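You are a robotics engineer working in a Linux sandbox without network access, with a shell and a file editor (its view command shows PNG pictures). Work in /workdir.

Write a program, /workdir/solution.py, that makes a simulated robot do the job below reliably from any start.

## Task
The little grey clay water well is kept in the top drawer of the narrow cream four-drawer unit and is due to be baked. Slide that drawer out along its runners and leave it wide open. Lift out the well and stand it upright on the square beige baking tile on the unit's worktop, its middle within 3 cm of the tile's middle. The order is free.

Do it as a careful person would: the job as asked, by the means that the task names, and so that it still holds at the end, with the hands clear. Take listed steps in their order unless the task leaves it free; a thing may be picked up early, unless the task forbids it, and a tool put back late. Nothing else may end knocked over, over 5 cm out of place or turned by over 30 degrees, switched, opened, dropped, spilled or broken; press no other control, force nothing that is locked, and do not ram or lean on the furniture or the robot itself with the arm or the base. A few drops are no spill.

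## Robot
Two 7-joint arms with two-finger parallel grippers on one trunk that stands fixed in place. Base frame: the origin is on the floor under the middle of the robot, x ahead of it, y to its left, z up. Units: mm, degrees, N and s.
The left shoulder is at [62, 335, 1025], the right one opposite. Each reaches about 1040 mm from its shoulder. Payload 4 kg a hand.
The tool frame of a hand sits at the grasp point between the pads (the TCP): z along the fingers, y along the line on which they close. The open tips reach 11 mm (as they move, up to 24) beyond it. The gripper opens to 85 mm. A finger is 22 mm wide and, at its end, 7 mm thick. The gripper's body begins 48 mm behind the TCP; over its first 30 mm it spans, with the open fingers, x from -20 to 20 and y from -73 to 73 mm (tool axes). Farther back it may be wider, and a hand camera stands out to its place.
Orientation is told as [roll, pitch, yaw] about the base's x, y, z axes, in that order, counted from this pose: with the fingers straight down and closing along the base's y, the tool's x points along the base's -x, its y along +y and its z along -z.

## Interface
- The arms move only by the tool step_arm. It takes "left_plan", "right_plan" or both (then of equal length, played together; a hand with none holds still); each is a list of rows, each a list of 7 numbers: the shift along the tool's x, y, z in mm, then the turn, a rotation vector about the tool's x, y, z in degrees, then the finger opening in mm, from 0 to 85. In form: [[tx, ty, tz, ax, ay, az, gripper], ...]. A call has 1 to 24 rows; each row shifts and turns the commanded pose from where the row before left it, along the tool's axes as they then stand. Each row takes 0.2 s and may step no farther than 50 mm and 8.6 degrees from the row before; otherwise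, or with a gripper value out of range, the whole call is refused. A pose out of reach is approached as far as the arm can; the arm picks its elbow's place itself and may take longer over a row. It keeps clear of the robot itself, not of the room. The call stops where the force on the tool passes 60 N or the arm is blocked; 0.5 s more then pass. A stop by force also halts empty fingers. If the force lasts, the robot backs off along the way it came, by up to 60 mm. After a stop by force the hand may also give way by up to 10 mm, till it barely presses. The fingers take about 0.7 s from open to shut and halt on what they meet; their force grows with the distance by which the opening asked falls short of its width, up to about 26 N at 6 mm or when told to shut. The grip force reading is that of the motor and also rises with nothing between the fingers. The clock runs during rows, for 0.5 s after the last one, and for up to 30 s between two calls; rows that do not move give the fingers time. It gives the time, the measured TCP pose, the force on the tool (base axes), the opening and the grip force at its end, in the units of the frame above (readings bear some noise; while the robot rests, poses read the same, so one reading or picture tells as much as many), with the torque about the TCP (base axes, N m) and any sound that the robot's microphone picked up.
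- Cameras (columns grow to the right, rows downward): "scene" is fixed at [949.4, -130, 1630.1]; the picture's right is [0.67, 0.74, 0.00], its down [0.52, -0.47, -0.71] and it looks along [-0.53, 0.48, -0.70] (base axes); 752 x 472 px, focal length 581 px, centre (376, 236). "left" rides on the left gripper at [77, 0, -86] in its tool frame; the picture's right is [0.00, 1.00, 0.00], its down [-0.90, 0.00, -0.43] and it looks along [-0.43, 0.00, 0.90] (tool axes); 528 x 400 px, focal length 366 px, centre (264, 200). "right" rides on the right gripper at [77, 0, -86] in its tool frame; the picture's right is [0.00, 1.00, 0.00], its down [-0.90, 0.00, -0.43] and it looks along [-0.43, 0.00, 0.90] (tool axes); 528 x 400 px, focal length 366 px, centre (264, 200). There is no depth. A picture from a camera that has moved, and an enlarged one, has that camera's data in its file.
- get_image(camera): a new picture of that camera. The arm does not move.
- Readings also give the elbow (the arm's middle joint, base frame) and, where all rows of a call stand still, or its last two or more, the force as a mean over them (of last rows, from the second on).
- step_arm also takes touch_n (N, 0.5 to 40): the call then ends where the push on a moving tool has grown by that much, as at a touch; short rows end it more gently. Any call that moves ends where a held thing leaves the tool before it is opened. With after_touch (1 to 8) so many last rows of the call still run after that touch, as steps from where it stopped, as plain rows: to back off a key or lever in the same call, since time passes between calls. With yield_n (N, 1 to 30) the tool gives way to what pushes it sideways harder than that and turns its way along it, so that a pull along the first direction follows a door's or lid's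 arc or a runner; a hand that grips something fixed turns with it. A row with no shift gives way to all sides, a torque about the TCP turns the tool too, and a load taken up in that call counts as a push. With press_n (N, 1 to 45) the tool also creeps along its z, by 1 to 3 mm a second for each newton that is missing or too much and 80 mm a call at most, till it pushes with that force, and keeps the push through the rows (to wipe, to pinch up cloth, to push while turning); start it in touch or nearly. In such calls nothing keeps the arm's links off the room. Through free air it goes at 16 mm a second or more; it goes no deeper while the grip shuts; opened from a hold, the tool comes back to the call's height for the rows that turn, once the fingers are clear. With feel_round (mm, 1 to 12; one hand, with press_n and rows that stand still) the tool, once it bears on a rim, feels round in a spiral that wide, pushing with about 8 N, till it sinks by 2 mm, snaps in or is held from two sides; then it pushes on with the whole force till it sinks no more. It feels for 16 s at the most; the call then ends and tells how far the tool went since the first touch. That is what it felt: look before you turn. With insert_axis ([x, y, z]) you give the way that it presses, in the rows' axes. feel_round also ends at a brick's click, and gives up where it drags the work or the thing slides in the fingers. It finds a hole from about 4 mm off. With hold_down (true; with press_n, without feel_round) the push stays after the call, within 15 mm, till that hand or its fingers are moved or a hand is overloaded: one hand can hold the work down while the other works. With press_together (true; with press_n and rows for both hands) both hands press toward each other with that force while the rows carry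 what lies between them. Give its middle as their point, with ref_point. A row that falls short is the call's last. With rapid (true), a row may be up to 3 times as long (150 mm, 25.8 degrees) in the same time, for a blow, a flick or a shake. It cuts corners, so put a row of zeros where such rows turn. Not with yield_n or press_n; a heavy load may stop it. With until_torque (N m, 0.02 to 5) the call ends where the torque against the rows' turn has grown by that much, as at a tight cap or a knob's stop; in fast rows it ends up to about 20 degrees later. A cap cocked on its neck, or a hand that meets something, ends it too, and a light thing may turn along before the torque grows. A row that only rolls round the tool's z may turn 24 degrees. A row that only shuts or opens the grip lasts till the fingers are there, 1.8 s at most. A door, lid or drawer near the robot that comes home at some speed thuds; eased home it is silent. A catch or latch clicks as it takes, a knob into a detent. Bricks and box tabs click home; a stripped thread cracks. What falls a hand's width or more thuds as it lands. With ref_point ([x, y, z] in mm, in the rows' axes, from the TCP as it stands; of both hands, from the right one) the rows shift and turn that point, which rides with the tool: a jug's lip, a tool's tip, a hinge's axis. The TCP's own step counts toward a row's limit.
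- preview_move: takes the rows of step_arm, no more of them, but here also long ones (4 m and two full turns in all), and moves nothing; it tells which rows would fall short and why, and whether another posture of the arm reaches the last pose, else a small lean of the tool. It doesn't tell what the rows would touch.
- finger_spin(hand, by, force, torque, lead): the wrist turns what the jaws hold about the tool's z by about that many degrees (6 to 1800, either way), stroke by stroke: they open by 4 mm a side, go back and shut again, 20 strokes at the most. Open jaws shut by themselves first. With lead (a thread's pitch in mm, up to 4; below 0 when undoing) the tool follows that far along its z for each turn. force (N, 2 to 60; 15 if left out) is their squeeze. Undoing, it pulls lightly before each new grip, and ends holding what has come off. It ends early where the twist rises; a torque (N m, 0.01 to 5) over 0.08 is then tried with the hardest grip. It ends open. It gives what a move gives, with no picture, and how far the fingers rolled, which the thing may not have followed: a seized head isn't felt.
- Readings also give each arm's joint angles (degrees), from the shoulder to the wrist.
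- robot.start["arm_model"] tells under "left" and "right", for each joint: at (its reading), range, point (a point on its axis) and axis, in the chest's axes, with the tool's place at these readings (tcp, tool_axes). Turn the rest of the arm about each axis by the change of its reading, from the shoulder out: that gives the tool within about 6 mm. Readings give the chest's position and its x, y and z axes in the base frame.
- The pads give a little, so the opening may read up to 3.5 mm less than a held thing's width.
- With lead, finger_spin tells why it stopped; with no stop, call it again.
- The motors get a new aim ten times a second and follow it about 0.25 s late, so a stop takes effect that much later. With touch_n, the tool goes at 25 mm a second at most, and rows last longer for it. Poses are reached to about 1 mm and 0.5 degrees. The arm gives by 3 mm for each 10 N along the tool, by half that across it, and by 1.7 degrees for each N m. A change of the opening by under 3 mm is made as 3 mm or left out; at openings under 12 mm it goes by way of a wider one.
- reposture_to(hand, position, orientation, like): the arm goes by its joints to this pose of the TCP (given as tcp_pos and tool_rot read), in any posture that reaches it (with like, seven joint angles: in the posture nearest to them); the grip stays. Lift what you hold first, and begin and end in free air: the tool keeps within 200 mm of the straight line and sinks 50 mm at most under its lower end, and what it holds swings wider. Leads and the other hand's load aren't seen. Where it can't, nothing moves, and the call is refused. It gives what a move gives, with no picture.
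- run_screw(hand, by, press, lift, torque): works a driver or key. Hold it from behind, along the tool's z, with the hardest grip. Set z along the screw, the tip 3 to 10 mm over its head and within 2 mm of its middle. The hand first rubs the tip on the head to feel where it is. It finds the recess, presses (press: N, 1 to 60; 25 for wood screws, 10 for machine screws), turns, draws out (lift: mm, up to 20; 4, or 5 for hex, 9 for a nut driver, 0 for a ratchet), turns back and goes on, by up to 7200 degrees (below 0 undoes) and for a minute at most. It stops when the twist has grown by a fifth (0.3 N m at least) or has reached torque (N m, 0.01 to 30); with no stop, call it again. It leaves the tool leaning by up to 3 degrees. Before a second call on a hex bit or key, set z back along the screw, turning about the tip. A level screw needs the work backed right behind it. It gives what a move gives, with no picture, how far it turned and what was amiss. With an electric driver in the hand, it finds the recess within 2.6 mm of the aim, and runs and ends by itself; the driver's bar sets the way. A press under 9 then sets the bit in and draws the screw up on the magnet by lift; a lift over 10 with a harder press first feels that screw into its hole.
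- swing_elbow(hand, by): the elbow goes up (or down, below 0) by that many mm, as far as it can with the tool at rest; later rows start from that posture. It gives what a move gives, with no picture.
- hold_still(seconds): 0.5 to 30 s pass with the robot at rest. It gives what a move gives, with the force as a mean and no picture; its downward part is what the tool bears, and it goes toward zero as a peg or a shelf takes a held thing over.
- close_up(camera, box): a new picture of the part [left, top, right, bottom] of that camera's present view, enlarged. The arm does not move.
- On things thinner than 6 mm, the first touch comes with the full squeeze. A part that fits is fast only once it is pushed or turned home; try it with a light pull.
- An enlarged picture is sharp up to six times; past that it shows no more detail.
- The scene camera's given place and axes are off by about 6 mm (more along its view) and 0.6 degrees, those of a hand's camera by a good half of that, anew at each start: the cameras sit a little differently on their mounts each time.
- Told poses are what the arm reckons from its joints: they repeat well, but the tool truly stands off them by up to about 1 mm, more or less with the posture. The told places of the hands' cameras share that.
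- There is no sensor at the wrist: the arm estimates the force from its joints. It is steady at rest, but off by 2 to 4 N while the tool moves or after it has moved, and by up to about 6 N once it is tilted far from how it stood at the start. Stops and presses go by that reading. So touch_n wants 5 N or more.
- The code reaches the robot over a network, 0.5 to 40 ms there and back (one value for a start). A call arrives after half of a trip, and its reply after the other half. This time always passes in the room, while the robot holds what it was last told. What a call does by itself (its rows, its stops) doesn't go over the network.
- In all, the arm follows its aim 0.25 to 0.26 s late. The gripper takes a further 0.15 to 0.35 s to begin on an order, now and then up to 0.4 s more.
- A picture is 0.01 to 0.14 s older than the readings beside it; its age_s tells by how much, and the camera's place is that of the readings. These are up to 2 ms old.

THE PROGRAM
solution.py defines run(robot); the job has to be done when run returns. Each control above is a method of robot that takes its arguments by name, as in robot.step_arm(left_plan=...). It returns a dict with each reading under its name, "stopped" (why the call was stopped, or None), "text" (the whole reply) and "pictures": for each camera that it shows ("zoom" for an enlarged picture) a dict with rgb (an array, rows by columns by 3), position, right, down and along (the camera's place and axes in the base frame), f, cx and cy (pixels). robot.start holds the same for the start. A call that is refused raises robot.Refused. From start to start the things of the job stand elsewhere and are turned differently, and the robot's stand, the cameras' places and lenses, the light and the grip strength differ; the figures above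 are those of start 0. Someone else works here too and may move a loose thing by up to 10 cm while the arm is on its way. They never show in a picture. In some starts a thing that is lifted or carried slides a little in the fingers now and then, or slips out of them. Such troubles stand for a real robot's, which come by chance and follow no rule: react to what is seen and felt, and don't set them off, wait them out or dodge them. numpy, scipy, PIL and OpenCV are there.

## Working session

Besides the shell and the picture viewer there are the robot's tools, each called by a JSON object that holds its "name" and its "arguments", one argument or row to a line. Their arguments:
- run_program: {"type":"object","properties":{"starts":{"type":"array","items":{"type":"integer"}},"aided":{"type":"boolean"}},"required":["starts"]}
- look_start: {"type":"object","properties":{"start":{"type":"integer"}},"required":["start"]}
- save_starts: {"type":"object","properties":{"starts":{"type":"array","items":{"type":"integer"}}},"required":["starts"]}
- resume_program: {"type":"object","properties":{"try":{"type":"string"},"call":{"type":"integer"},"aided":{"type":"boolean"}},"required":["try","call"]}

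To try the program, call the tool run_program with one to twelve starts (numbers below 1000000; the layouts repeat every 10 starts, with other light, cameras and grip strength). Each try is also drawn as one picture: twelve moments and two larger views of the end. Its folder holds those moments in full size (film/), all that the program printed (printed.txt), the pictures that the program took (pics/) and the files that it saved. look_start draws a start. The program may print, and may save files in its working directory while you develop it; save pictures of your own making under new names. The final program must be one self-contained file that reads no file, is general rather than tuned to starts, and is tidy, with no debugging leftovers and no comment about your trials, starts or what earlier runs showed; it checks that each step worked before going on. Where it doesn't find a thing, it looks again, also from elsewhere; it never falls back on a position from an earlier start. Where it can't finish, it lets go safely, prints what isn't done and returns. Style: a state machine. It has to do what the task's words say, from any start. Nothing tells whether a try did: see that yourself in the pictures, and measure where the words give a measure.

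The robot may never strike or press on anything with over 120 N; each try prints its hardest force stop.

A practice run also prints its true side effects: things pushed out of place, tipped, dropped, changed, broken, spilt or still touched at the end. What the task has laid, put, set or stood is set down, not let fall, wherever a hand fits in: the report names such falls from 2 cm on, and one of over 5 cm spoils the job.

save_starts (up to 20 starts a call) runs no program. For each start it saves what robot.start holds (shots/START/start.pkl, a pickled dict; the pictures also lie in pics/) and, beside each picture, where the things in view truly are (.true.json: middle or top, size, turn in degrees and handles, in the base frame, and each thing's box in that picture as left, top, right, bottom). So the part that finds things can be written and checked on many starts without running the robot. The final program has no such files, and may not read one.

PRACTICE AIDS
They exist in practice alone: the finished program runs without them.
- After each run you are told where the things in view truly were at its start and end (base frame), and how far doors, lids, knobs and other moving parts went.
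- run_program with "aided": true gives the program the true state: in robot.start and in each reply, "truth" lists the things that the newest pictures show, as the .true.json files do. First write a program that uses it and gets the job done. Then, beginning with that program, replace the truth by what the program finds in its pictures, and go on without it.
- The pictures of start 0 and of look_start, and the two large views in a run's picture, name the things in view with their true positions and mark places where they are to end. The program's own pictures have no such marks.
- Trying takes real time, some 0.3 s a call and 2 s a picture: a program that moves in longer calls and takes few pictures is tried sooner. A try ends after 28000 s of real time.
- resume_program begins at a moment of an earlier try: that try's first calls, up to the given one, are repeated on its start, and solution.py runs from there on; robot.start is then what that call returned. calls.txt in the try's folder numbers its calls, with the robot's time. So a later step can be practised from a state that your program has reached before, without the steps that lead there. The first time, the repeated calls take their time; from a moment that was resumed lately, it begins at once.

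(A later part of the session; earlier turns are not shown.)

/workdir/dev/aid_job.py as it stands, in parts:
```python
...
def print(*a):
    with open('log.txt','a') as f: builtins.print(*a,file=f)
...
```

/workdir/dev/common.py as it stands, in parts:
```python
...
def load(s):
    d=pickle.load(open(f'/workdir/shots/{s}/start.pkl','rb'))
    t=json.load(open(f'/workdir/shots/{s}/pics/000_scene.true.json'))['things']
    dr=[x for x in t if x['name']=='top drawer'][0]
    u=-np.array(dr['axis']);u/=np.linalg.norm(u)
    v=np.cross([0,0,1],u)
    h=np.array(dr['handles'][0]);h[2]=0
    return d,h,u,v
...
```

{"name": "run_program", "arguments": {
  "starts": [1,2,3,4,6,8,9,15],
  "aided": true
}}

```text
start 1: the program crashed; ended at 41 s after 24 calls; force stops 0; side effects: none; picture: runs/006_start1/film.png
truly, at the start (base frame, mm): top drawer middle [785.0, 410.0, 748.0], slid to 0.0 (shut 0.0, open 445.0); baking tile top [831.0, 506.0, 876.0], turned -45.0 degrees; clay oven temperature dial middle [583.0, 467.0, 1062.0], turned to 0.0 degrees (shut 0.0, open 270.0); clay oven timer dial middle [583.0, 467.0, 964.0], turned to 0.0 degrees (shut 0.0, open 270.0); clay oven door middle [437.0, 633.0, 1013.0], turned to -0.0 degrees (shut 0.0, open 88.0); trivet middle [718.0, 343.0, 879.0], turned -45.0 degrees; sheeter crank middle [729.0, -132.0, 881.0], turned to 0.0 degrees (shut 0.0, open 360.0)
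truly, at the end (base frame, mm): top drawer middle [472.0, 97.0, 748.0], slid to 442.6 (shut 0.0, open 445.0); clay water well middle [442.0, -46.0, 753.0], turned -133.0 degrees; baking tile top [831.0, 506.0, 876.0], turned -45.0 degrees; pencil middle [411.0, 103.0, 732.0], turned 43.0 degrees; ruler middle [492.0, 106.0, 730.0], turned 45.0 degrees; sheeter crank middle [729.0, -132.0, 881.0], turned to 0.0 degrees (shut 0.0, open 360.0); trivet middle [718.0, 343.0, 879.0], turned -45.0 degrees; clay oven timer dial middle [583.0, 467.0, 964.0], turned to 0.0 degrees (shut 0.0, open 270.0); clay oven temperature dial middle [583.0, 467.0, 1062.0], turned to 0.0 degrees (shut 0.0, open 270.0)
truly, parts that move: top drawer slides from 0 (shut) to 445 (open) mm: 0 at the start, 0 to 442.6 on the way, 442.6 at the end; clay oven temperature dial turns from 0 (shut) to 270 (open) degrees: 0 at the start, 0 to 0 on the way, 0 at the end; clay oven timer dial turns from 0 (shut) to 270 (open) degrees: 0 at the start, 0 to 0 on the way, 0 at the end; clay oven door turns from 0 (shut) to 88 (open) degrees: -0 at the start, -0 to -0 on the way, -0 at the end; sheeter crank turns from 0 (shut) to 360 (open) degrees: 0 at the start, 0 to 0 on the way, 0 at the end; second drawer slides from 0 (shut) to 445 (open) mm: 0 at the start, 0 to 0 on the way, 0 at the end; third drawer slides from 0 (shut) to 445 (open) mm: 0 at the start, 0 to 0 on the way, 0 at the end
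Traceback (most recent call last):
  File "solution.py", line 750, in run
    h,g=tr.hand,tr.grasp; print('transfer',h,g.tilt,final,tr.margin)
        ^^^^^^^
AttributeError: 'NoneType' object has no attribute 'hand'

start 2: the program crashed; ended at 48 s after 26 calls; force stops 0; side effects: none; picture: runs/006_start2/film.png
truly, at the start (base frame, mm): top drawer middle [895.0, -15.0, 748.0], slid to 0.0 (shut 0.0, open 445.0); baking tile top [995.0, 20.0, 876.0], turned -90.0 degrees; sheeter crank middle [472.0, -359.0, 881.0], turned to 0.0 degrees (shut 0.0, open 360.0); clay oven temperature dial middle [793.0, 168.0, 1062.0], turned to 0.0 degrees (shut 0.0, open 270.0); rear roller middle [507.0, -400.0, 865.0], turned to 0.0 degrees (shut 0.0, open 360.0); clay oven timer dial middle [793.0, 168.0, 964.0], turned to 0.0 degrees (shut 0.0, open 270.0); thickness dial middle [490.0, -476.0, 857.0], turned to 0.0 degrees (shut 0.0, open 90.0); clay oven door middle [807.0, 389.0, 1013.0], turned to -0.0 degrees (shut 0.0, open 88.0)
truly, at the end (base frame, mm): top drawer middle [452.0, -15.0, 748.0], slid to 442.9 (shut 0.0, open 445.0); clay water well middle [604.0, 59.0, 753.0], turned 126.0 degrees; baking tile top [995.0, 20.0, 876.0], turned -90.0 degrees; pencil middle [472.0, 60.0, 732.0], turned -2.0 degrees; ruler middle [532.0, 5.0, 730.0], turned 0.0 degrees; sheeter crank middle [472.0, -359.0, 881.0], turned to 0.0 degrees (shut 0.0, open 360.0); rear roller middle [507.0, -400.0, 865.0], turned to 0.0 degrees (shut 0.0, open 360.0); trivet middle [800.0, -15.0, 879.0], turned -90.0 degrees; clay oven door middle [807.0, 389.0, 1013.0], turned to -0.0 degrees (shut 0.0, open 88.0)
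truly, parts that move: top drawer slides from 0 (shut) to 445 (open) mm: 0 at the start, 0 to 442.9 on the way, 442.9 at the end; sheeter crank turns from 0 (shut) to 360 (open) degrees: 0 at the start, 0 to 0 on the way, 0 at the end; clay oven temperature dial turns from 0 (shut) to 270 (open) degrees: 0 at the start, 0 to 0 on the way, 0 at the end; rear roller turns from 0 (shut) to 360 (open) degrees: 0 at the start, 0 to 0 on the way, 0 at the end; clay oven timer dial turns from 0 (shut) to 270 (open) degrees: 0 at the start, 0 to 0 on the way, 0 at the end; thickness dial turns from 0 (shut) to 90 (open) degrees: 0 at the start, 0 to 0 on the way, 0 at the end; clay oven door turns from 0 (shut) to 88 (open) degrees: -0 at the start, -0 to -0 on the way, -0 at the end; second drawer slides from 0 (shut) to 445 (open) mm: 0 at the start, 0 to 0 on the way, 0 at the end
Traceback (most recent call last):
  File "solution.py", line 750, in run
    h,g=tr.hand,tr.grasp; print('transfer',h,g.tilt,final,tr.margin)
        ^^^^^^^
AttributeError: 'NoneType' object has no attribute 'hand'

start 3: the program ran to its end; ended at 110 s after 70 calls; force stops 0; side effects: none; picture: runs/006_start3/film.png
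truly, at the start (base frame, mm): top drawer middle [785.0, 552.0, 748.0], slid to 0.0 (shut 0.0, open 445.0); baking tile top [831.0, 647.0, 876.0], turned -45.0 degrees; clay oven temperature dial middle [583.0, 609.0, 1062.0], turned to 0.0 degrees (shut 0.0, open 270.0); clay oven timer dial middle [583.0, 609.0, 964.0], turned to 0.0 degrees (shut 0.0, open 270.0); clay oven door middle [437.0, 775.0, 1013.0], turned to -0.0 degrees (shut 0.0, open 88.0); sheeter crank middle [729.0, 9.0, 881.0], turned to 0.0 degrees (shut 0.0, open 360.0); trivet middle [718.0, 484.0, 879.0], turned -45.0 degrees
truly, at the end (base frame, mm): top drawer middle [472.0, 238.0, 748.0], slid to 443.1 (shut 0.0, open 445.0); clay water well middle [830.0, 646.0, 901.0], turned 52.0 degrees; baking tile top [831.0, 647.0, 876.0], turned -45.0 degrees; clay oven temperature dial middle [583.0, 609.0, 1062.0], turned to 0.0 degrees (shut 0.0, open 270.0); clay oven timer dial middle [583.0, 609.0, 964.0], turned to 0.0 degrees (shut 0.0, open 270.0); clay oven door middle [437.0, 775.0, 1013.0], turned to -0.0 degrees (shut 0.0, open 88.0); trivet middle [718.0, 484.0, 879.0], turned -45.0 degrees
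truly, parts that move: top drawer slides from 0 (shut) to 445 (open) mm: 0 at the start, 0 to 443.1 on the way, 443.1 at the end; clay oven temperature dial turns from 0 (shut) to 270 (open) degrees: 0 at the start, 0 to 0 on the way, 0 at the end; clay oven timer dial turns from 0 (shut) to 270 (open) degrees: 0 at the start, 0 to 0 on the way, 0 at the end; clay oven door turns from 0 (shut) to 88 (open) degrees: -0 at the start, -0 to -0 on the way, -0 at the end; sheeter crank turns from 0 (shut) to 360 (open) degrees: 0 at the start, 0 to 0 on the way, 0 at the end; second drawer slides from 0 (shut) to 445 (open) mm: 0 at the start, 0 to 0 on the way, 0 at the end; third drawer slides from 0 (shut) to 445 (open) mm: 0 at the start, 0 to 0 on the way, 0 at the end; dial turns from 0 (shut) to 355 (open) degrees: 0 at the start, 0 to 0 on the way, 0 at the end

start 4: the program ran to its end; ended at 128 s after 81 calls; force stops 0; side effects: none; picture: runs/006_start4/film.png
truly, at the start (base frame, mm): top drawer middle [750.0, 375.0, 748.0], slid to 0.0 (shut 0.0, open 445.0); baking tile top [795.0, 470.0, 876.0], turned -45.0 degrees; clay oven temperature dial middle [547.0, 432.0, 1062.0], turned to 0.0 degrees (shut 0.0, open 270.0); clay oven timer dial middle [547.0, 432.0, 964.0], turned to 0.0 degrees (shut 0.0, open 270.0); clay oven door middle [402.0, 598.0, 1013.0], turned to -0.0 degrees (shut 0.0, open 88.0); trivet middle [682.0, 308.0, 879.0], turned -45.0 degrees; sheeter crank middle [694.0, -167.0, 881.0], turned to 0.0 degrees (shut 0.0, open 360.0); rear roller middle [748.0, -171.0, 865.0], turned to 0.0 degrees (shut 0.0, open 360.0); baking tile middle [795.0, 470.0, 873.0], turned -42.0 degrees
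truly, at the end (base frame, mm): top drawer middle [437.0, 62.0, 748.0], slid to 441.9 (shut 0.0, open 445.0); clay water well middle [794.0, 469.0, 901.0], turned -124.0 degrees; baking tile top [795.0, 470.0, 876.0], turned -45.0 degrees; clay oven temperature dial middle [547.0, 432.0, 1062.0], turned to 0.0 degrees (shut 0.0, open 270.0); clay oven door middle [402.0, 598.0, 1013.0], turned to -0.0 degrees (shut 0.0, open 88.0); clay oven timer dial middle [547.0, 432.0, 964.0], turned to 0.0 degrees (shut 0.0, open 270.0); trivet middle [682.0, 308.0, 879.0], turned -45.0 degrees
truly, parts that move: top drawer slides from 0 (shut) to 445 (open) mm: 0 at the start, 0 to 441.9 on the way, 441.9 at the end; clay oven temperature dial turns from 0 (shut) to 270 (open) degrees: 0 at the start, 0 to 0 on the way, 0 at the end; clay oven timer dial turns from 0 (shut) to 270 (open) degrees: 0 at the start, 0 to 0 on the way, 0 at the end; clay oven door turns from 0 (shut) to 88 (open) degrees: -0 at the start, -0 to -0 on the way, -0 at the end; sheeter crank turns from 0 (shut) to 360 (open) degrees: 0 at the start, 0 to 0 on the way, 0 at the end; rear roller turns from 0 (shut) to 360 (open) degrees: 0 at the start, 0 to 0 on the way, 0 at the end; second drawer slides from 0 (shut) to 445 (open) mm: 0 at the start, 0 to 0 on the way, 0 at the end; third drawer slides from 0 (shut) to 445 (open) mm: 0 at the start, 0 to 0 on the way, 0 at the end

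start 6: the program crashed; ended at 49 s after 27 calls; force stops 0; side effects: none; picture: runs/006_start6/film.png
truly, at the start (base frame, mm): top drawer middle [845.0, 135.0, 748.0], slid to 0.0 (shut 0.0, open 445.0); baking tile top [945.0, 170.0, 876.0], turned -90.0 degrees; sheeter crank middle [422.0, -209.0, 881.0], turned to 0.0 degrees (shut 0.0, open 360.0); rear roller middle [457.0, -250.0, 865.0], turned to 0.0 degrees (shut 0.0, open 360.0); clay oven temperature dial middle [743.0, 318.0, 1062.0], turned to 0.0 degrees (shut 0.0, open 270.0); clay oven timer dial middle [743.0, 318.0, 964.0], turned to 0.0 degrees (shut 0.0, open 270.0); clay oven door middle [757.0, 539.0, 1013.0], turned to -0.0 degrees (shut 0.0, open 88.0); trivet middle [750.0, 135.0, 879.0], turned -90.0 degrees; kitchen scale tare button middle [614.0, -355.0, 779.0], slid to -0.0 (shut 0.0, open 2.0); kitchen scale middle [700.0, -300.0, 769.0], turned -90.0 degrees
truly, at the end (base frame, mm): top drawer middle [427.0, 135.0, 748.0], slid to 417.8 (shut 0.0, open 445.0); clay water well middle [616.0, 96.0, 753.0], turned -85.0 degrees; baking tile top [945.0, 170.0, 876.0], turned -90.0 degrees; pencil middle [482.0, 210.0, 732.0], turned -2.0 degrees; ruler middle [542.0, 155.0, 730.0], turned 0.0 degrees; thickness dial middle [440.0, -326.0, 857.0], turned to 0.0 degrees (shut 0.0, open 90.0); rear roller middle [457.0, -250.0, 865.0], turned to 0.0 degrees (shut 0.0, open 360.0); trivet middle [750.0, 135.0, 879.0], turned -90.0 degrees; sheeter crank middle [422.0, -209.0, 881.0], turned to 0.0 degrees (shut 0.0, open 360.0); clay oven timer dial middle [743.0, 318.0, 964.0], turned to 0.0 degrees (shut 0.0, open 270.0); clay oven temperature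 dial middle [743.0, 318.0, 1062.0], turned to 0.0 degrees (shut 0.0, open 270.0); sanding block middle [465.0, -440.0, 771.0], turned -78.0 degrees
truly, parts that move: top drawer slides from 0 (shut) to 445 (open) mm: 0 at the start, 0 to 417.8 on the way, 417.8 at the end; sheeter crank turns from 0 (shut) to 360 (open) degrees: 0 at the start, 0 to 0 on the way, 0 at the end; rear roller turns from 0 (shut) to 360 (open) degrees: 0 at the start, 0 to 0 on the way, 0 at the end; clay oven temperature dial turns from 0 (shut) to 270 (open) degrees: 0 at the start, 0 to 0 on the way, 0 at the end; clay oven timer dial turns from 0 (shut) to 270 (open) degrees: 0 at the start, 0 to 0 on the way, 0 at the end; clay oven door turns from 0 (shut) to 88 (open) degrees: -0 at the start, -0 to -0 on the way, -0 at the end; kitchen scale tare button slides from 0 (shut) to 2 (open) mm: -0 at the start, -0 to -0 on the way, -0 at the end; second drawer slides from 0 (shut) to 445 (open) mm: 0 at the start, 0 to 0 on the way, 0 at the end
Traceback (most recent call last):
  File "solution.py", line 750, in run
    h,g=tr.hand,tr.grasp; print('transfer',h,g.tilt,final,tr.margin)
        ^^^^^^^
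AttributeError: 'NoneType' object has no attribute 'hand'

start 8: the program crashed; ended at 47 s after 26 calls; force stops 0; side effects: none; picture: runs/006_start8/film.png
truly, at the start (base frame, mm): top drawer middle [895.0, -115.0, 748.0], slid to 0.0 (shut 0.0, open 445.0); baking tile top [995.0, -80.0, 876.0], turned -90.0 degrees; sheeter crank middle [472.0, -459.0, 881.0], turned to 0.0 degrees (shut 0.0, open 360.0); rear roller middle [507.0, -500.0, 865.0], turned to 0.0 degrees (shut 0.0, open 360.0); trivet middle [800.0, -115.0, 879.0], turned -90.0 degrees
truly, at the end (base frame, mm): top drawer middle [452.0, -115.0, 748.0], slid to 442.9 (shut 0.0, open 445.0); clay water well middle [672.0, -42.0, 753.0], turned 33.0 degrees; baking tile top [995.0, -80.0, 876.0], turned -90.0 degrees; pencil middle [516.0, -40.0, 732.0], turned -2.0 degrees; ruler middle [576.0, -95.0, 730.0], turned 0.0 degrees; sheeter crank middle [472.0, -459.0, 881.0], turned to 0.0 degrees (shut 0.0, open 360.0); rear roller middle [507.0, -500.0, 865.0], turned to 0.0 degrees (shut 0.0, open 360.0); trivet middle [800.0, -115.0, 879.0], turned -90.0 degrees
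truly, parts that move: top drawer slides from 0 (shut) to 445 (open) mm: 0 at the start, 0 to 442.9 on the way, 442.9 at the end; sheeter crank turns from 0 (shut) to 360 (open) degrees: 0 at the start, 0 to 0 on the way, 0 at the end; rear roller turns from 0 (shut) to 360 (open) degrees: 0 at the start, 0 to 0 on the way, 0 at the end; kitchen scale tare button slides from 0 (shut) to 2 (open) mm: -0 at the start, -0 to -0 on the way, -0 at the end; second drawer slides from 0 (shut) to 445 (open) mm: 0 at the start, 0 to 0 on the way, 0 at the end; third drawer slides from 0 (shut) to 445 (open) mm: 0 at the start, 0 to 0 on the way, 0 at the end
Traceback (most recent call last):
  File "solution.py", line 750, in run
    h,g=tr.hand,tr.grasp; print('transfer',h,g.tilt,final,tr.margin)
        ^^^^^^^
AttributeError: 'NoneType' object has no attribute 'hand'

start 9: the program ran to its end; ended at 80 s after 49 calls; force stops 0; side effects: none; picture: runs/006_start9/film.png
truly, at the start (base frame, mm): top drawer middle [785.0, 481.0, 748.0], slid to 0.0 (shut 0.0, open 445.0); baking tile top [831.0, 577.0, 876.0], turned -45.0 degrees; clay oven temperature dial middle [583.0, 538.0, 1062.0], turned to 0.0 degrees (shut 0.0, open 270.0); clay oven timer dial middle [583.0, 538.0, 964.0], turned to 0.0 degrees (shut 0.0, open 270.0); clay oven door middle [437.0, 704.0, 1013.0], turned to -0.0 degrees (shut 0.0, open 88.0); trivet middle [718.0, 414.0, 879.0], turned -45.0 degrees; sheeter crank middle [729.0, -61.0, 881.0], turned to 0.0 degrees (shut 0.0, open 360.0)
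truly, at the end (base frame, mm): top drawer middle [472.0, 168.0, 748.0], slid to 443.0 (shut 0.0, open 445.0); clay water well middle [832.0, 577.0, 901.0], turned 48.0 degrees; baking tile top [831.0, 577.0, 876.0], turned -45.0 degrees; clay oven temperature dial middle [583.0, 538.0, 1062.0], turned to 0.0 degrees (shut 0.0, open 270.0); clay oven timer dial middle [583.0, 538.0, 964.0], turned to 0.0 degrees (shut 0.0, open 270.0); clay oven door middle [437.0, 704.0, 1013.0], turned to -0.0 degrees (shut 0.0, open 88.0); trivet middle [718.0, 414.0, 879.0], turned -45.0 degrees
truly, parts that move: top drawer slides from 0 (shut) to 445 (open) mm: 0 at the start, 0 to 443 on the way, 443 at the end; clay oven temperature dial turns from 0 (shut) to 270 (open) degrees: 0 at the start, 0 to 0 on the way, 0 at the end; clay oven timer dial turns from 0 (shut) to 270 (open) degrees: 0 at the start, 0 to 0 on the way, 0 at the end; clay oven door turns from 0 (shut) to 88 (open) degrees: -0 at the start, -0 to -0 on the way, -0 at the end; sheeter crank turns from 0 (shut) to 360 (open) degrees: 0 at the start, 0 to 0 on the way, 0 at the end; second drawer slides from 0 (shut) to 445 (open) mm: 0 at the start, 0 to 0 on the way, 0 at the end; third drawer slides from 0 (shut) to 445 (open) mm: 0 at the start, 0 to 0 on the way, 0 at the end; dial turns from 0 (shut) to 355 (open) degrees: 0 at the start, 0 to 0 on the way, 0 at the end

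start 15: the program ran to its end; ended at 112 s after 71 calls; force stops 0; side effects: none; picture: runs/006_start15/film.png
truly, at the start (base frame, mm): top drawer middle [895.0, 185.0, 748.0], slid to 0.0 (shut 0.0, open 445.0); baking tile top [995.0, 220.0, 876.0], turned -90.0 degrees; sheeter crank middle [472.0, -159.0, 881.0], turned to 0.0 degrees (shut 0.0, open 360.0); clay oven temperature dial middle [793.0, 368.0, 1062.0], turned to 0.0 degrees (shut 0.0, open 270.0); clay oven door middle [807.0, 589.0, 1013.0], turned to -0.0 degrees (shut 0.0, open 88.0); rear roller middle [507.0, -200.0, 865.0], turned to 0.0 degrees (shut 0.0, open 360.0); clay oven timer dial middle [793.0, 368.0, 964.0], turned to 0.0 degrees (shut 0.0, open 270.0)
truly, at the end (base frame, mm): top drawer middle [453.0, 185.0, 748.0], slid to 442.4 (shut 0.0, open 445.0); clay water well middle [994.0, 219.0, 901.0], turned -1.0 degrees; baking tile top [995.0, 220.0, 876.0], turned -90.0 degrees; thickness dial middle [490.0, -276.0, 857.0], turned to 0.0 degrees (shut 0.0, open 90.0); rear roller middle [507.0, -200.0, 865.0], turned to 0.0 degrees (shut 0.0, open 360.0); sheeter crank middle [472.0, -159.0, 881.0], turned to 0.0 degrees (shut 0.0, open 360.0); sanding block middle [515.0, -390.0, 771.0], turned -78.0 degrees
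truly, parts that move: top drawer slides from 0 (shut) to 445 (open) mm: 0 at the start, 0 to 442.4 on the way, 442.4 at the end; sheeter crank turns from 0 (shut) to 360 (open) degrees: 0 at the start, 0 to 0 on the way, 0 at the end; clay oven temperature dial turns from 0 (shut) to 270 (open) degrees: 0 at the start, 0 to 0 on the way, 0 at the end; clay oven door turns from 0 (shut) to 88 (open) degrees: -0 at the start, -0 to -0 on the way, -0 at the end; rear roller turns from 0 (shut) to 360 (open) degrees: 0 at the start, 0 to 0 on the way, 0 at the end; clay oven timer dial turns from 0 (shut) to 270 (open) degrees: 0 at the start, 0 to 0 on the way, 0 at the end; second drawer slides from 0 (shut) to 445 (open) mm: 0 at the start, 0 to 0 on the way, 0 at the end; third drawer slides from 0 (shut) to 445 (open) mm: 0 at the start, 0 to 0 on the way, 0 at the end
```

```bash
cd /workdir/dev; cat > t3.py <<'E'
import glob,pickle,sys,numpy as np
for d in sys.argv[1:]:
    fs=sorted(glob.glob(d+'/v*.pkl')); out=[]
    for f in fs:
        c,t,hp,tag=pickle.load(open(f,'rb'))
        T={x['name']:x for x in t}
        if 'top drawer' not in T: continue
        dr=T['top drawer']; u=-np.array(dr['axis']);u/=np.linalg.norm(u);v=np.cross([0,0,1],u);H=np.array(dr['handles'][0]);yaw=np.degrees(np.arctan2(u[1],u[0]))
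        s=''
        for n in('clay water well','ruler','pencil'):
            if n in T:
                p=np.array(T[n]['centre'])-H; s+=f" {n[:4]} {p@u:.0f},{p@v:.0f},z{T[n]['centre'][2]:.0f} yaw {T[n]['yaw']-yaw:.0f} t{T[n]['tilt']}"
        if tag in('drawer',): print(d[8:],tag,dr['now'],s)
E
python3 t3.py ../runs/005_* ../runs/006_*; for s in 3 4 15; do grep -E "TRUTH|MOVED|LOST|transfer|stopped" ../runs/006_start$s/log.txt | cut -c1-200; echo; done; for s in 8 6 15; do grep -A3 "w 11" ../runs/006_start$s/log.txt | head -3 | cut -c1-100; done
```

```text
005_start0 drawer 413.7  clay 134,39,z753 yaw 2 t0 rule 328,20,z730 yaw 0 t0 penc 269,75,z732 yaw -2 t0
005_start7 drawer 443.8  clay 404,-36,z753 yaw -57 t0 rule 336,20,z730 yaw 0 t0 penc 276,75,z732 yaw -2 t0
006_start1 drawer 442.6  clay 112,-80,z753 yaw -178 t0 rule 255,-8,z730 yaw 0 t0 penc 196,47,z732 yaw -2 t0
006_start15 drawer 442.4  clay 164,-35,z753 yaw -85 t0 rule 289,20,z730 yaw 0 t0 penc 229,75,z732 yaw -2 t0
006_start2 drawer 442.9  clay 387,74,z753 yaw 126 t0 rule 315,20,z730 yaw 0 t0 penc 255,75,z732 yaw -2 t0
006_start3 drawer 443.1  clay 108,-45,z753 yaw -47 t0 rule 290,20,z730 yaw 0 t0 penc 229,75,z732 yaw -2 t0
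006_start4 drawer 441.9  clay 383,-78,z753 yaw -164 t0 rule 289,21,z730 yaw 0 t0 penc 229,75,z732 yaw -2 t0
006_start6 drawer 417.8  clay 424,-39,z753 yaw -85 t0 rule 350,20,z730 yaw 0 t0 penc 290,75,z732 yaw -2 t0
006_start8 drawer 442.9  rule 359,20,z730 yaw 0 t0 penc 299,75,z732 yaw -2 t0
006_start9 drawer 443.0  clay 260,-35,z753 yaw -78 t0 rule 333,19,z730 yaw 0 t0 penc 273,75,z732 yaw -2 t0
TRUTH left_handle top drawer [[472.0, 238.0, 748.0], 443.1]
TRUTH drawer clay water well [[413.0, 117.0, 753.0], -2.0, 0]
transfer left 60 False 11.994978433450209
TRUTH lifted clay water well [[414.0, 117.0, 937.0], -1.0, 0]
TRUTH over clay water well [[569.0, 510.0, 937.0], 96.0, 1]
   step l 73.9 [561.2, 511.4, 896.1] F [-0.4, -1.7, -0.6] w 31.5 q [-62  41 -24 128  59 -40  -4]  ["stopped in row 11 (left hand): the force on the tool changed by as much as was asked; the commanded 
TRUTH down clay water well [[570.0, 511.0, 895.0], 95.0, 0]
TRUTH after clay water well [[571.0, 516.0, 895.0], 92.0, 0]
transfer left 32 True 14.0
TRUTH lifted clay water well [[571.0, 516.0, 937.0], 92.0, 0]
TRUTH over clay water well [[832.0, 645.0, 938.0], 52.0, 3]
TRUTH down clay water well [[830.0, 645.0, 902.0], 52.0, 3]
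TRUTH after clay water well [[830.0, 646.0, 901.0], 52.0, 0]

TRUTH left_handle top drawer [[437.0, 62.0, 748.0], 441.9]
TRUTH left_handle clay water well [[597.0, 111.0, 753.0], -119.0, 0]
transfer left 55 False 4.198547336127035
TRUTH held clay water well [[598.0, 113.0, 754.0], -118.0, 0]
TRUTH lifted clay water well [[596.0, 113.0, 938.0], -111.0, 0]
TRUTH over clay water well [[533.0, 334.0, 937.0], -36.0, 1]
   step l 84.0 [528.9, 326.8, 897.4] F [1.2, 1.8, 1.2] w 32.4 q [ 55  38  32 127 -96 -35  26]  ["stopped in row 10 (left hand): the force on the tool changed by as much as was asked; the commanded pos
TRUTH down clay water well [[535.0, 333.0, 895.0], -36.0, 0]
transfer left 18 True 11.467197398175593
TRUTH hover clay water well [[559.0, 351.0, 895.0], -35.0, 0]
MOVED
transfer left 18 True 11.247335788104046
TRUTH held clay water well [[560.0, 354.0, 895.0], -35.0, 0]
TRUTH lifted clay water well [[560.0, 354.0, 938.0], -35.0, 0]
TRUTH over clay water well [[792.0, 467.0, 942.0], -124.0, 5]
TRUTH down clay water well [[793.0, 468.0, 902.0], -124.0, 5]
TRUTH after clay water well [[794.0, 469.0, 901.0], -124.0, 0]

TRUTH left_handle top drawer [[453.0, 185.0, 748.0], 442.4]
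TRUTH left_handle clay water well [[382.0, 150.0, 753.0], -85.0, 0]
transfer left 1 False 14.0
TRUTH lifted clay water well [[382.0, 150.0, 937.0], -85.0, 0]
TRUTH over clay water well [[714.0, 308.0, 937.0], -32.0, 0]
TRUTH down clay water well [[715.0, 307.0, 895.0], -32.0, 0]
transfer left 50 True 14.0
TRUTH lifted clay water well [[714.0, 307.0, 936.0], -32.0, 0]
TRUTH over clay water well [[995.0, 220.0, 938.0], -1.0, 3]
TRUTH down clay water well [[994.0, 220.0, 902.0], -1.0, 3]
TRUTH after clay water well [[994.0, 219.0, 901.0], -1.0, 0]

   step l 20.8 [654.3, -115.0, 765.0] F [-3.1, 1.6, 1.4] w 11.6 q [ 45  65 -13  79  99  47 141]  
   step l 23.1 [616.0, -115.1, 765.1] F [3.2, 1.7, 3.3] w 11.6 q [ 47  64 -14  84 101  50 135]  
   step l 25.4 [514.8, -115.0, 765.4] F [3.0, 0.4, 2.5] w 11.6 q [ 53  60 -17  95  98  55 128]  
   step r 20.8 [604.2, 134.2, 766.0] F [0.4, -0.5, 0.5] w 11.6 q [ 49  64 -13  82  98  50 137]  
   step r 23.1 [565.7, 134.1, 765.8] F [4.1, 1.0, 1.4] w 11.6 q [ 53  63 -13  87  99  52 131]  
   step r 25.5 [465.9, 134.3, 766.1] F [4.3, 2.4, 0.7] w 11.6 q [ 58  59 -18  96  94  57 126]  
   step r 22.4 [653.7, 185.1, 765.6] F [-1.6, 1.3, -1.3] w 11.6 q [ 56  70   1  64  76  41 155]  
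   step r 24.7 [615.7, 185.2, 765.3] F [0.5, 1.9, -0.8] w 11.6 q [ 60  68   3  70  78  42 149]  
   step r 27.2 [515.1, 185.0, 765.7] F [-0.3, 0.5, -1.6] w 11.6 q [ 67  62   1  81  76  45 142]  
```

```bash
cd /workdir/dev && wc -l *.py && cat p00_head.py p10_geom.py
```

```text
   90 aid_job.py
   43 common.py
   35 ex1.py
   13 ex2.py
   25 ex3.py
   55 lib0.py
   35 p00_head.py
  189 p10_geom.py
  341 p20_plan.py
   40 p30_view.py
   77 p50_rig.py
    8 r1.py
    7 r2.py
   13 r3.py
    8 r4.py
    4 show.py
   20 summ.py
   20 t1.py
   22 t2.py
   13 t3.py
 1058 total
"""Open the top drawer of the four-drawer unit and stand the clay well on the baking tile.

The job runs as a state machine (class Job). Places are measured in the pictures at every start;
only the sizes of the furniture, the well, the tile and the robot are given here.
Units are mm, degrees and N. The unit's frame has its origin on the floor under the shut handle of
the top drawer, its first axis into the unit, its second to the left and its third up.
"""
from dataclasses import dataclass

import cv2
import numpy as np
from scipy.spatial.transform import Rotation

# The unit, in its own frame.
WORKTOP_Z, WORKTOP_UNDER_Z, WORKTOP_FRONT, WORKTOP_BACK = 870.0, 832.0, 12.0, 585.0
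HALF_WIDTH = 150.0
HANDLE_Z, HANDLE_LENGTH, HANDLE_THICKNESS = 761.0, 160.0, 12.0
DRAWER_FACE, DRAWER_INSIDE, DRAWER_HALF_WIDTH = 40.0, 68.0, 104.0
DRAWER_FLOOR_Z, DRAWER_RIM_Z, DRAWER_TRAVEL = 728.0, 812.0, 445.0
LOW_THINGS_Z = 888.0  # the top of what lies flat on the worktop
TILE_SIDE, TILE_Z = 150.0, 876.0

# The well, from the middle of its underside.
DISC_RADIUS, RING_RADIUS, RING_HEIGHT, BORE_RADIUS = 21.0, 16.0, 22.5, 11.5
POST_OFFSET, POST_HEIGHT, BAR_HEIGHT, CRANK_REACH = 14.3, 50.0, 47.0, 24.0
LYING_TILT = 103.0  # on its side it rests on the rims of disc and ring

# The hands.
ARM_SLACK = 3.0  # of the full stretch, left unused
HANDLE_TILT, HANDLE_OPENING, HANDLE_DEPTH = 52.0, 38.0, 7.0
WELL_OPENING = 60.0
TIP_REACH, PAD_HALF_WIDTH, PAD_GAP = 23.3, 11.0, 5.0
LEAST_MARGIN, AMPLE_MARGIN = 3.0, 14.0
CAMERA_PLACE = np.array([77.0, 0.0, -86.0])  # in the tool frame
CAMERA_SIGHT = np.array([-0.33, 0.0, 0.944])  # a line of sight that passes well over the fingertips


# ---------------------------------------------------------------- geometry

UP = np.array([0.0, 0.0, 1.0])
FINGERS_DOWN = np.diag([-1.0, 1.0, -1.0])
HANDS = ("left", "right")


def unit(v):
    v = np.asarray(v, float)
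    return v / np.maximum(np.linalg.norm(v, axis=-1, keepdims=True), 1e-9)


def turn(axis, degrees):
    return Rotation.from_rotvec(unit(axis) * degrees, degrees=True).as_matrix()


def heading(degrees):
    return np.array([np.cos(np.radians(degrees)), np.sin(np.radians(degrees)), 0.0])


def bearing(v):
    return float(np.degrees(np.arctan2(v[1], v[0])))


def angle_between(a, b):
    return float(np.degrees(np.arccos(np.clip(unit(a) @ unit(b), -1.0, 1.0))))


def axes_from(z, x):
    """Right-handed axes (as columns) with this z, and x as near to the given one as it can be."""
    z = unit(z)
    x = unit(x - z * (x @ z))
    return np.column_stack([x, np.cross(z, x), z])


def leaning(tilt, towards):
    """Tool axes for fingers that point `tilt` degrees off straight down, with the camera on top."""
    return turn(UP, towards) @ turn([0, 1, 0], -tilt) @ np.diag([1.0, -1.0, -1.0])


def rotation_error(now, goal):
    return Rotation.from_matrix(goal @ np.swapaxes(now, -1, -2)).as_rotvec()


def between(start, end, step, swing):
    """Poses on the straight way from start (left out) to end, at most step mm and swing degrees apart."""
    (p0, r0), (p1, r1) = start, end
    spin = rotation_error(r0, r1)
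    count = max(1, int(np.ceil(max(np.linalg.norm(p1 - p0) / step, np.degrees(np.linalg.norm(spin)) / swing))))
    return [(p0 + (p1 - p0) * k / count, Rotation.from_rotvec(spin * k / count).as_matrix() @ r0)
            for k in range(1, count + 1)]


def along_way(start, way, step, swing):
    poses = []
    for end in way:
        poses += between(start, end, step, swing)
        start = end
    return poses


def box_distance(points, boxes):
    """Signed distance of each point from the nearest box; boxes are rows of low and high corners."""
    nearest = np.full(points.shape[:-1], np.inf)
    for low, high in boxes:
        outside = np.maximum(low - points, points - high)
        distance = np.linalg.norm(np.maximum(outside, 0), axis=-1) + np.minimum(outside.max(-1), 0)
        nearest = np.minimum(nearest, distance)
    return nearest


# ---------------------------------------------------------------- the arms

def tool_spheres(opening):
    """The gripper and its cameras as spheres (x, y, z, radius) in the tool frame."""
    half = opening / 2
    tip = 24.0 - 13.0 * (opening / 85.0) ** 3
    spheres = [(0, 0, z, 39) for z in (-118, -145, -175, -205, -235, -265)]
    spheres += [(80, 0, -103, 24), (52, 0, -120, 12)]
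    for side in (-1, 1):
        spheres += [(x, side * (half + 6), tip - back, 6.5) for x in (-5, 5) for back in (6, 17, 29)]
        spheres += [(0, side * ((half + 14) * (1 - k) + 53 * k), (tip - 52) * (1 - k) - 78 * k, 18)
                    for k in (0, 1 / 3, 2 / 3, 1)]
        spheres += [(0, side * 18, -74, 24), (-40, side * 6, -97, 16), (-40, side * 6, -117, 16),
                    (54, side * 22, -155, 25)]
    return np.array(spheres, float)


class Arm:
    """Kinematics of one arm. Joint angles are in degrees; all methods take batches."""

    def __init__(self, start, hand):
        model = start["arm_model"][hand]
        chest, axes = np.array(start["chest position"]), np.array(start["chest axes"])
        self.at = np.array(model["at"], float)
        self.low, self.high = np.array(model["range"], float).T
        self.points = chest + np.array(model["point"]) @ axes
        self.axes = unit(np.array(model["axis"]) @ axes)
        self.tcp = chest + np.array(model["tcp"]) @ axes
        self.tool = (np.array(model["tool_axes"]) @ axes).T
        self.shoulder = np.array([*self.points[0, :2], self.points[1, 2]])
        self.upper, self.fore, self.wrist = (np.linalg.norm(b - a) for a, b in (
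            (self.points[1], self.points[3]), (self.points[3], self.points[5]), (self.points[5], self.tcp)))
        _, straight_axes, _, straight_tool = self.chain(np.zeros((1, 7)))
        self.signs = np.sign(straight_axes[0].sum(axis=1))
        self.straight_tool = straight_tool[0]

    def chain(self, q):
        """Joint points, joint axes, TCP and tool axes."""
        rot, shift = np.tile(np.eye(3), (len(q), 1, 1)), np.zeros((len(q), 3))
        points, axes = [], []
        for j in range(7):
            points.append(rot @ self.points[j] + shift)
            axes.append(rot @ self.axes[j])
            rot = rot @ Rotation.from_rotvec(np.radians(q[:, j:j + 1] - self.at[j]) * self.axes[j]).as_matrix()
            shift = points[-1] - rot @ self.points[j]
        return np.stack(points, 1), np.stack(axes, 1), rot @ self.tcp + shift, rot @ self.tool

    def pose(self, q):
        _, _, tcp, tool = self.chain(q[None])
        return tcp[0], tool[0]

    def settle(self, q, position, rotation, rounds=4):
        """The postures nearest to q that reach the pose, and how far each still misses it."""
        for done in range(rounds + 1):
            points, axes, tcp, tool = self.chain(q)
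            error = np.hstack([position - tcp, 300 * rotation_error(tool, rotation)])
            if done == rounds:
                return q, np.linalg.norm(error, axis=1)
            jacobian = np.concatenate([np.cross(axes, tcp[:, None] - points), 300 * axes], axis=2)
            gram = np.swapaxes(jacobian, 1, 2) @ jacobian + 25 * np.eye(6)
            step = np.degrees(jacobian @ np.linalg.solve(gram, error[..., None]))[..., 0]
            q = np.clip(q + np.clip(step, -20, 20), self.low, self.high)

    def postures(self, position, rotation):
        """Postures that reach the pose, with the elbow anywhere from straight up to level."""
        reach = position - self.wrist * rotation[:, 2] - self.shoulder
        span = np.linalg.norm(reach)
        if not 250 < span < self.upper + self.fore - ARM_SLACK:
            return np.zeros((0, 7))
        out = (span ** 2 + self.upper ** 2 - self.fore ** 2) / (2 * span)
        ring = axes_from(reach, UP) @ [[1, 0], [0, 1], [0, 0]]
        swivel = np.radians(np.arange(-90, 91, 15))
        elbow = out * reach / span + np.sqrt(self.upper ** 2 - out ** 2) * (
            np.column_stack([np.cos(swivel), np.sin(swivel)]) @ ring.T)
        upper, fore = unit(elbow), unit(reach - elbow)
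        hinge = unit(np.cross(upper, fore))
        first = self._zyz(np.stack([np.cross(hinge, upper), hinge, upper], axis=2))
        forearm = np.stack([np.cross(hinge, fore), hinge, fore], axis=2)
        last = self._zyz(np.swapaxes(forearm, 1, 2) @ rotation @ self.straight_tool.T)
        bend = np.degrees(np.arccos(np.clip((upper * fore).sum(1, keepdims=True), -1, 1)))
        q = np.vstack([np.hstack([first, bend, wrist]) for wrist in (last, last * [1, -1, 1] + [180, 0, 180])])
        q, miss = self.settle((q * self.signs + 180) % 360 - 180, position, rotation)
        return q[(miss < 2) & (self.joint_room(q) > 3)]

    @staticmethod
    def _zyz(m):
        return np.degrees(np.column_stack([np.arctan2(m[:, 1, 2], m[:, 0, 2]), np.arccos(np.clip(m[:, 2, 2], -1, 1)),
                                           np.arctan2(m[:, 2, 1], -m[:, 2, 0])]))

    def follow(self, q, poses):
        """Postures (pose, start, joint) while the tool runs through the poses, and how far each pose is missed."""
        trail, misses = [], []
        for position, rotation in poses:
            q, miss = self.settle(q, position, rotation, rounds=3)
            trail.append(q)
            misses.append(miss)
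        return np.array(trail), np.array(misses)

    def joint_room(self, q):
        return np.minimum(q - self.low, self.high - q).min(axis=-1)

    def link_spheres(self, points, axes):
        """Centres and radii of spheres that cover the upper arm, the elbow, the forearm and the wrist."""
        shoulder, elbow, wrist = points[:, 1], points[:, 3], points[:, 5]
        centres = [shoulder + (elbow - shoulder) * k for k in (0.3, 0.47, 0.64, 0.82)]
        centres += [elbow + (wrist - elbow) * k for k in (0.2, 0.4, 0.6, 0.8)]
        centres += [elbow + axes[:, 3] * side for side in (-35, 35)] + [wrist + axes[:, 5] * side for side in (-30, 30)]
        return np.stack(centres, 1), np.array([55.0] * 4 + [50.0] * 4 + [55.0] * 2 + [45.0] * 2)

    def all_spheres(self, q, opening):
        """The link spheres, followed by a coarse cover of the gripper."""
        points, axes, tcp, tool = self.chain(q)
        centres, radii = self.link_spheres(points, axes)
        cover = np.array([(0, 0, 0, opening / 2 + 18), (0, 0, -65, 72), (35, 0, -130, 72), (0, 0, -225, 45)])
        hand = tcp[:, None] + cover[:, :3] @ np.swapaxes(tool, 1, 2)
        return np.concatenate([centres, hand], axis=1), np.concatenate([radii, cover[:, 3]])
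```

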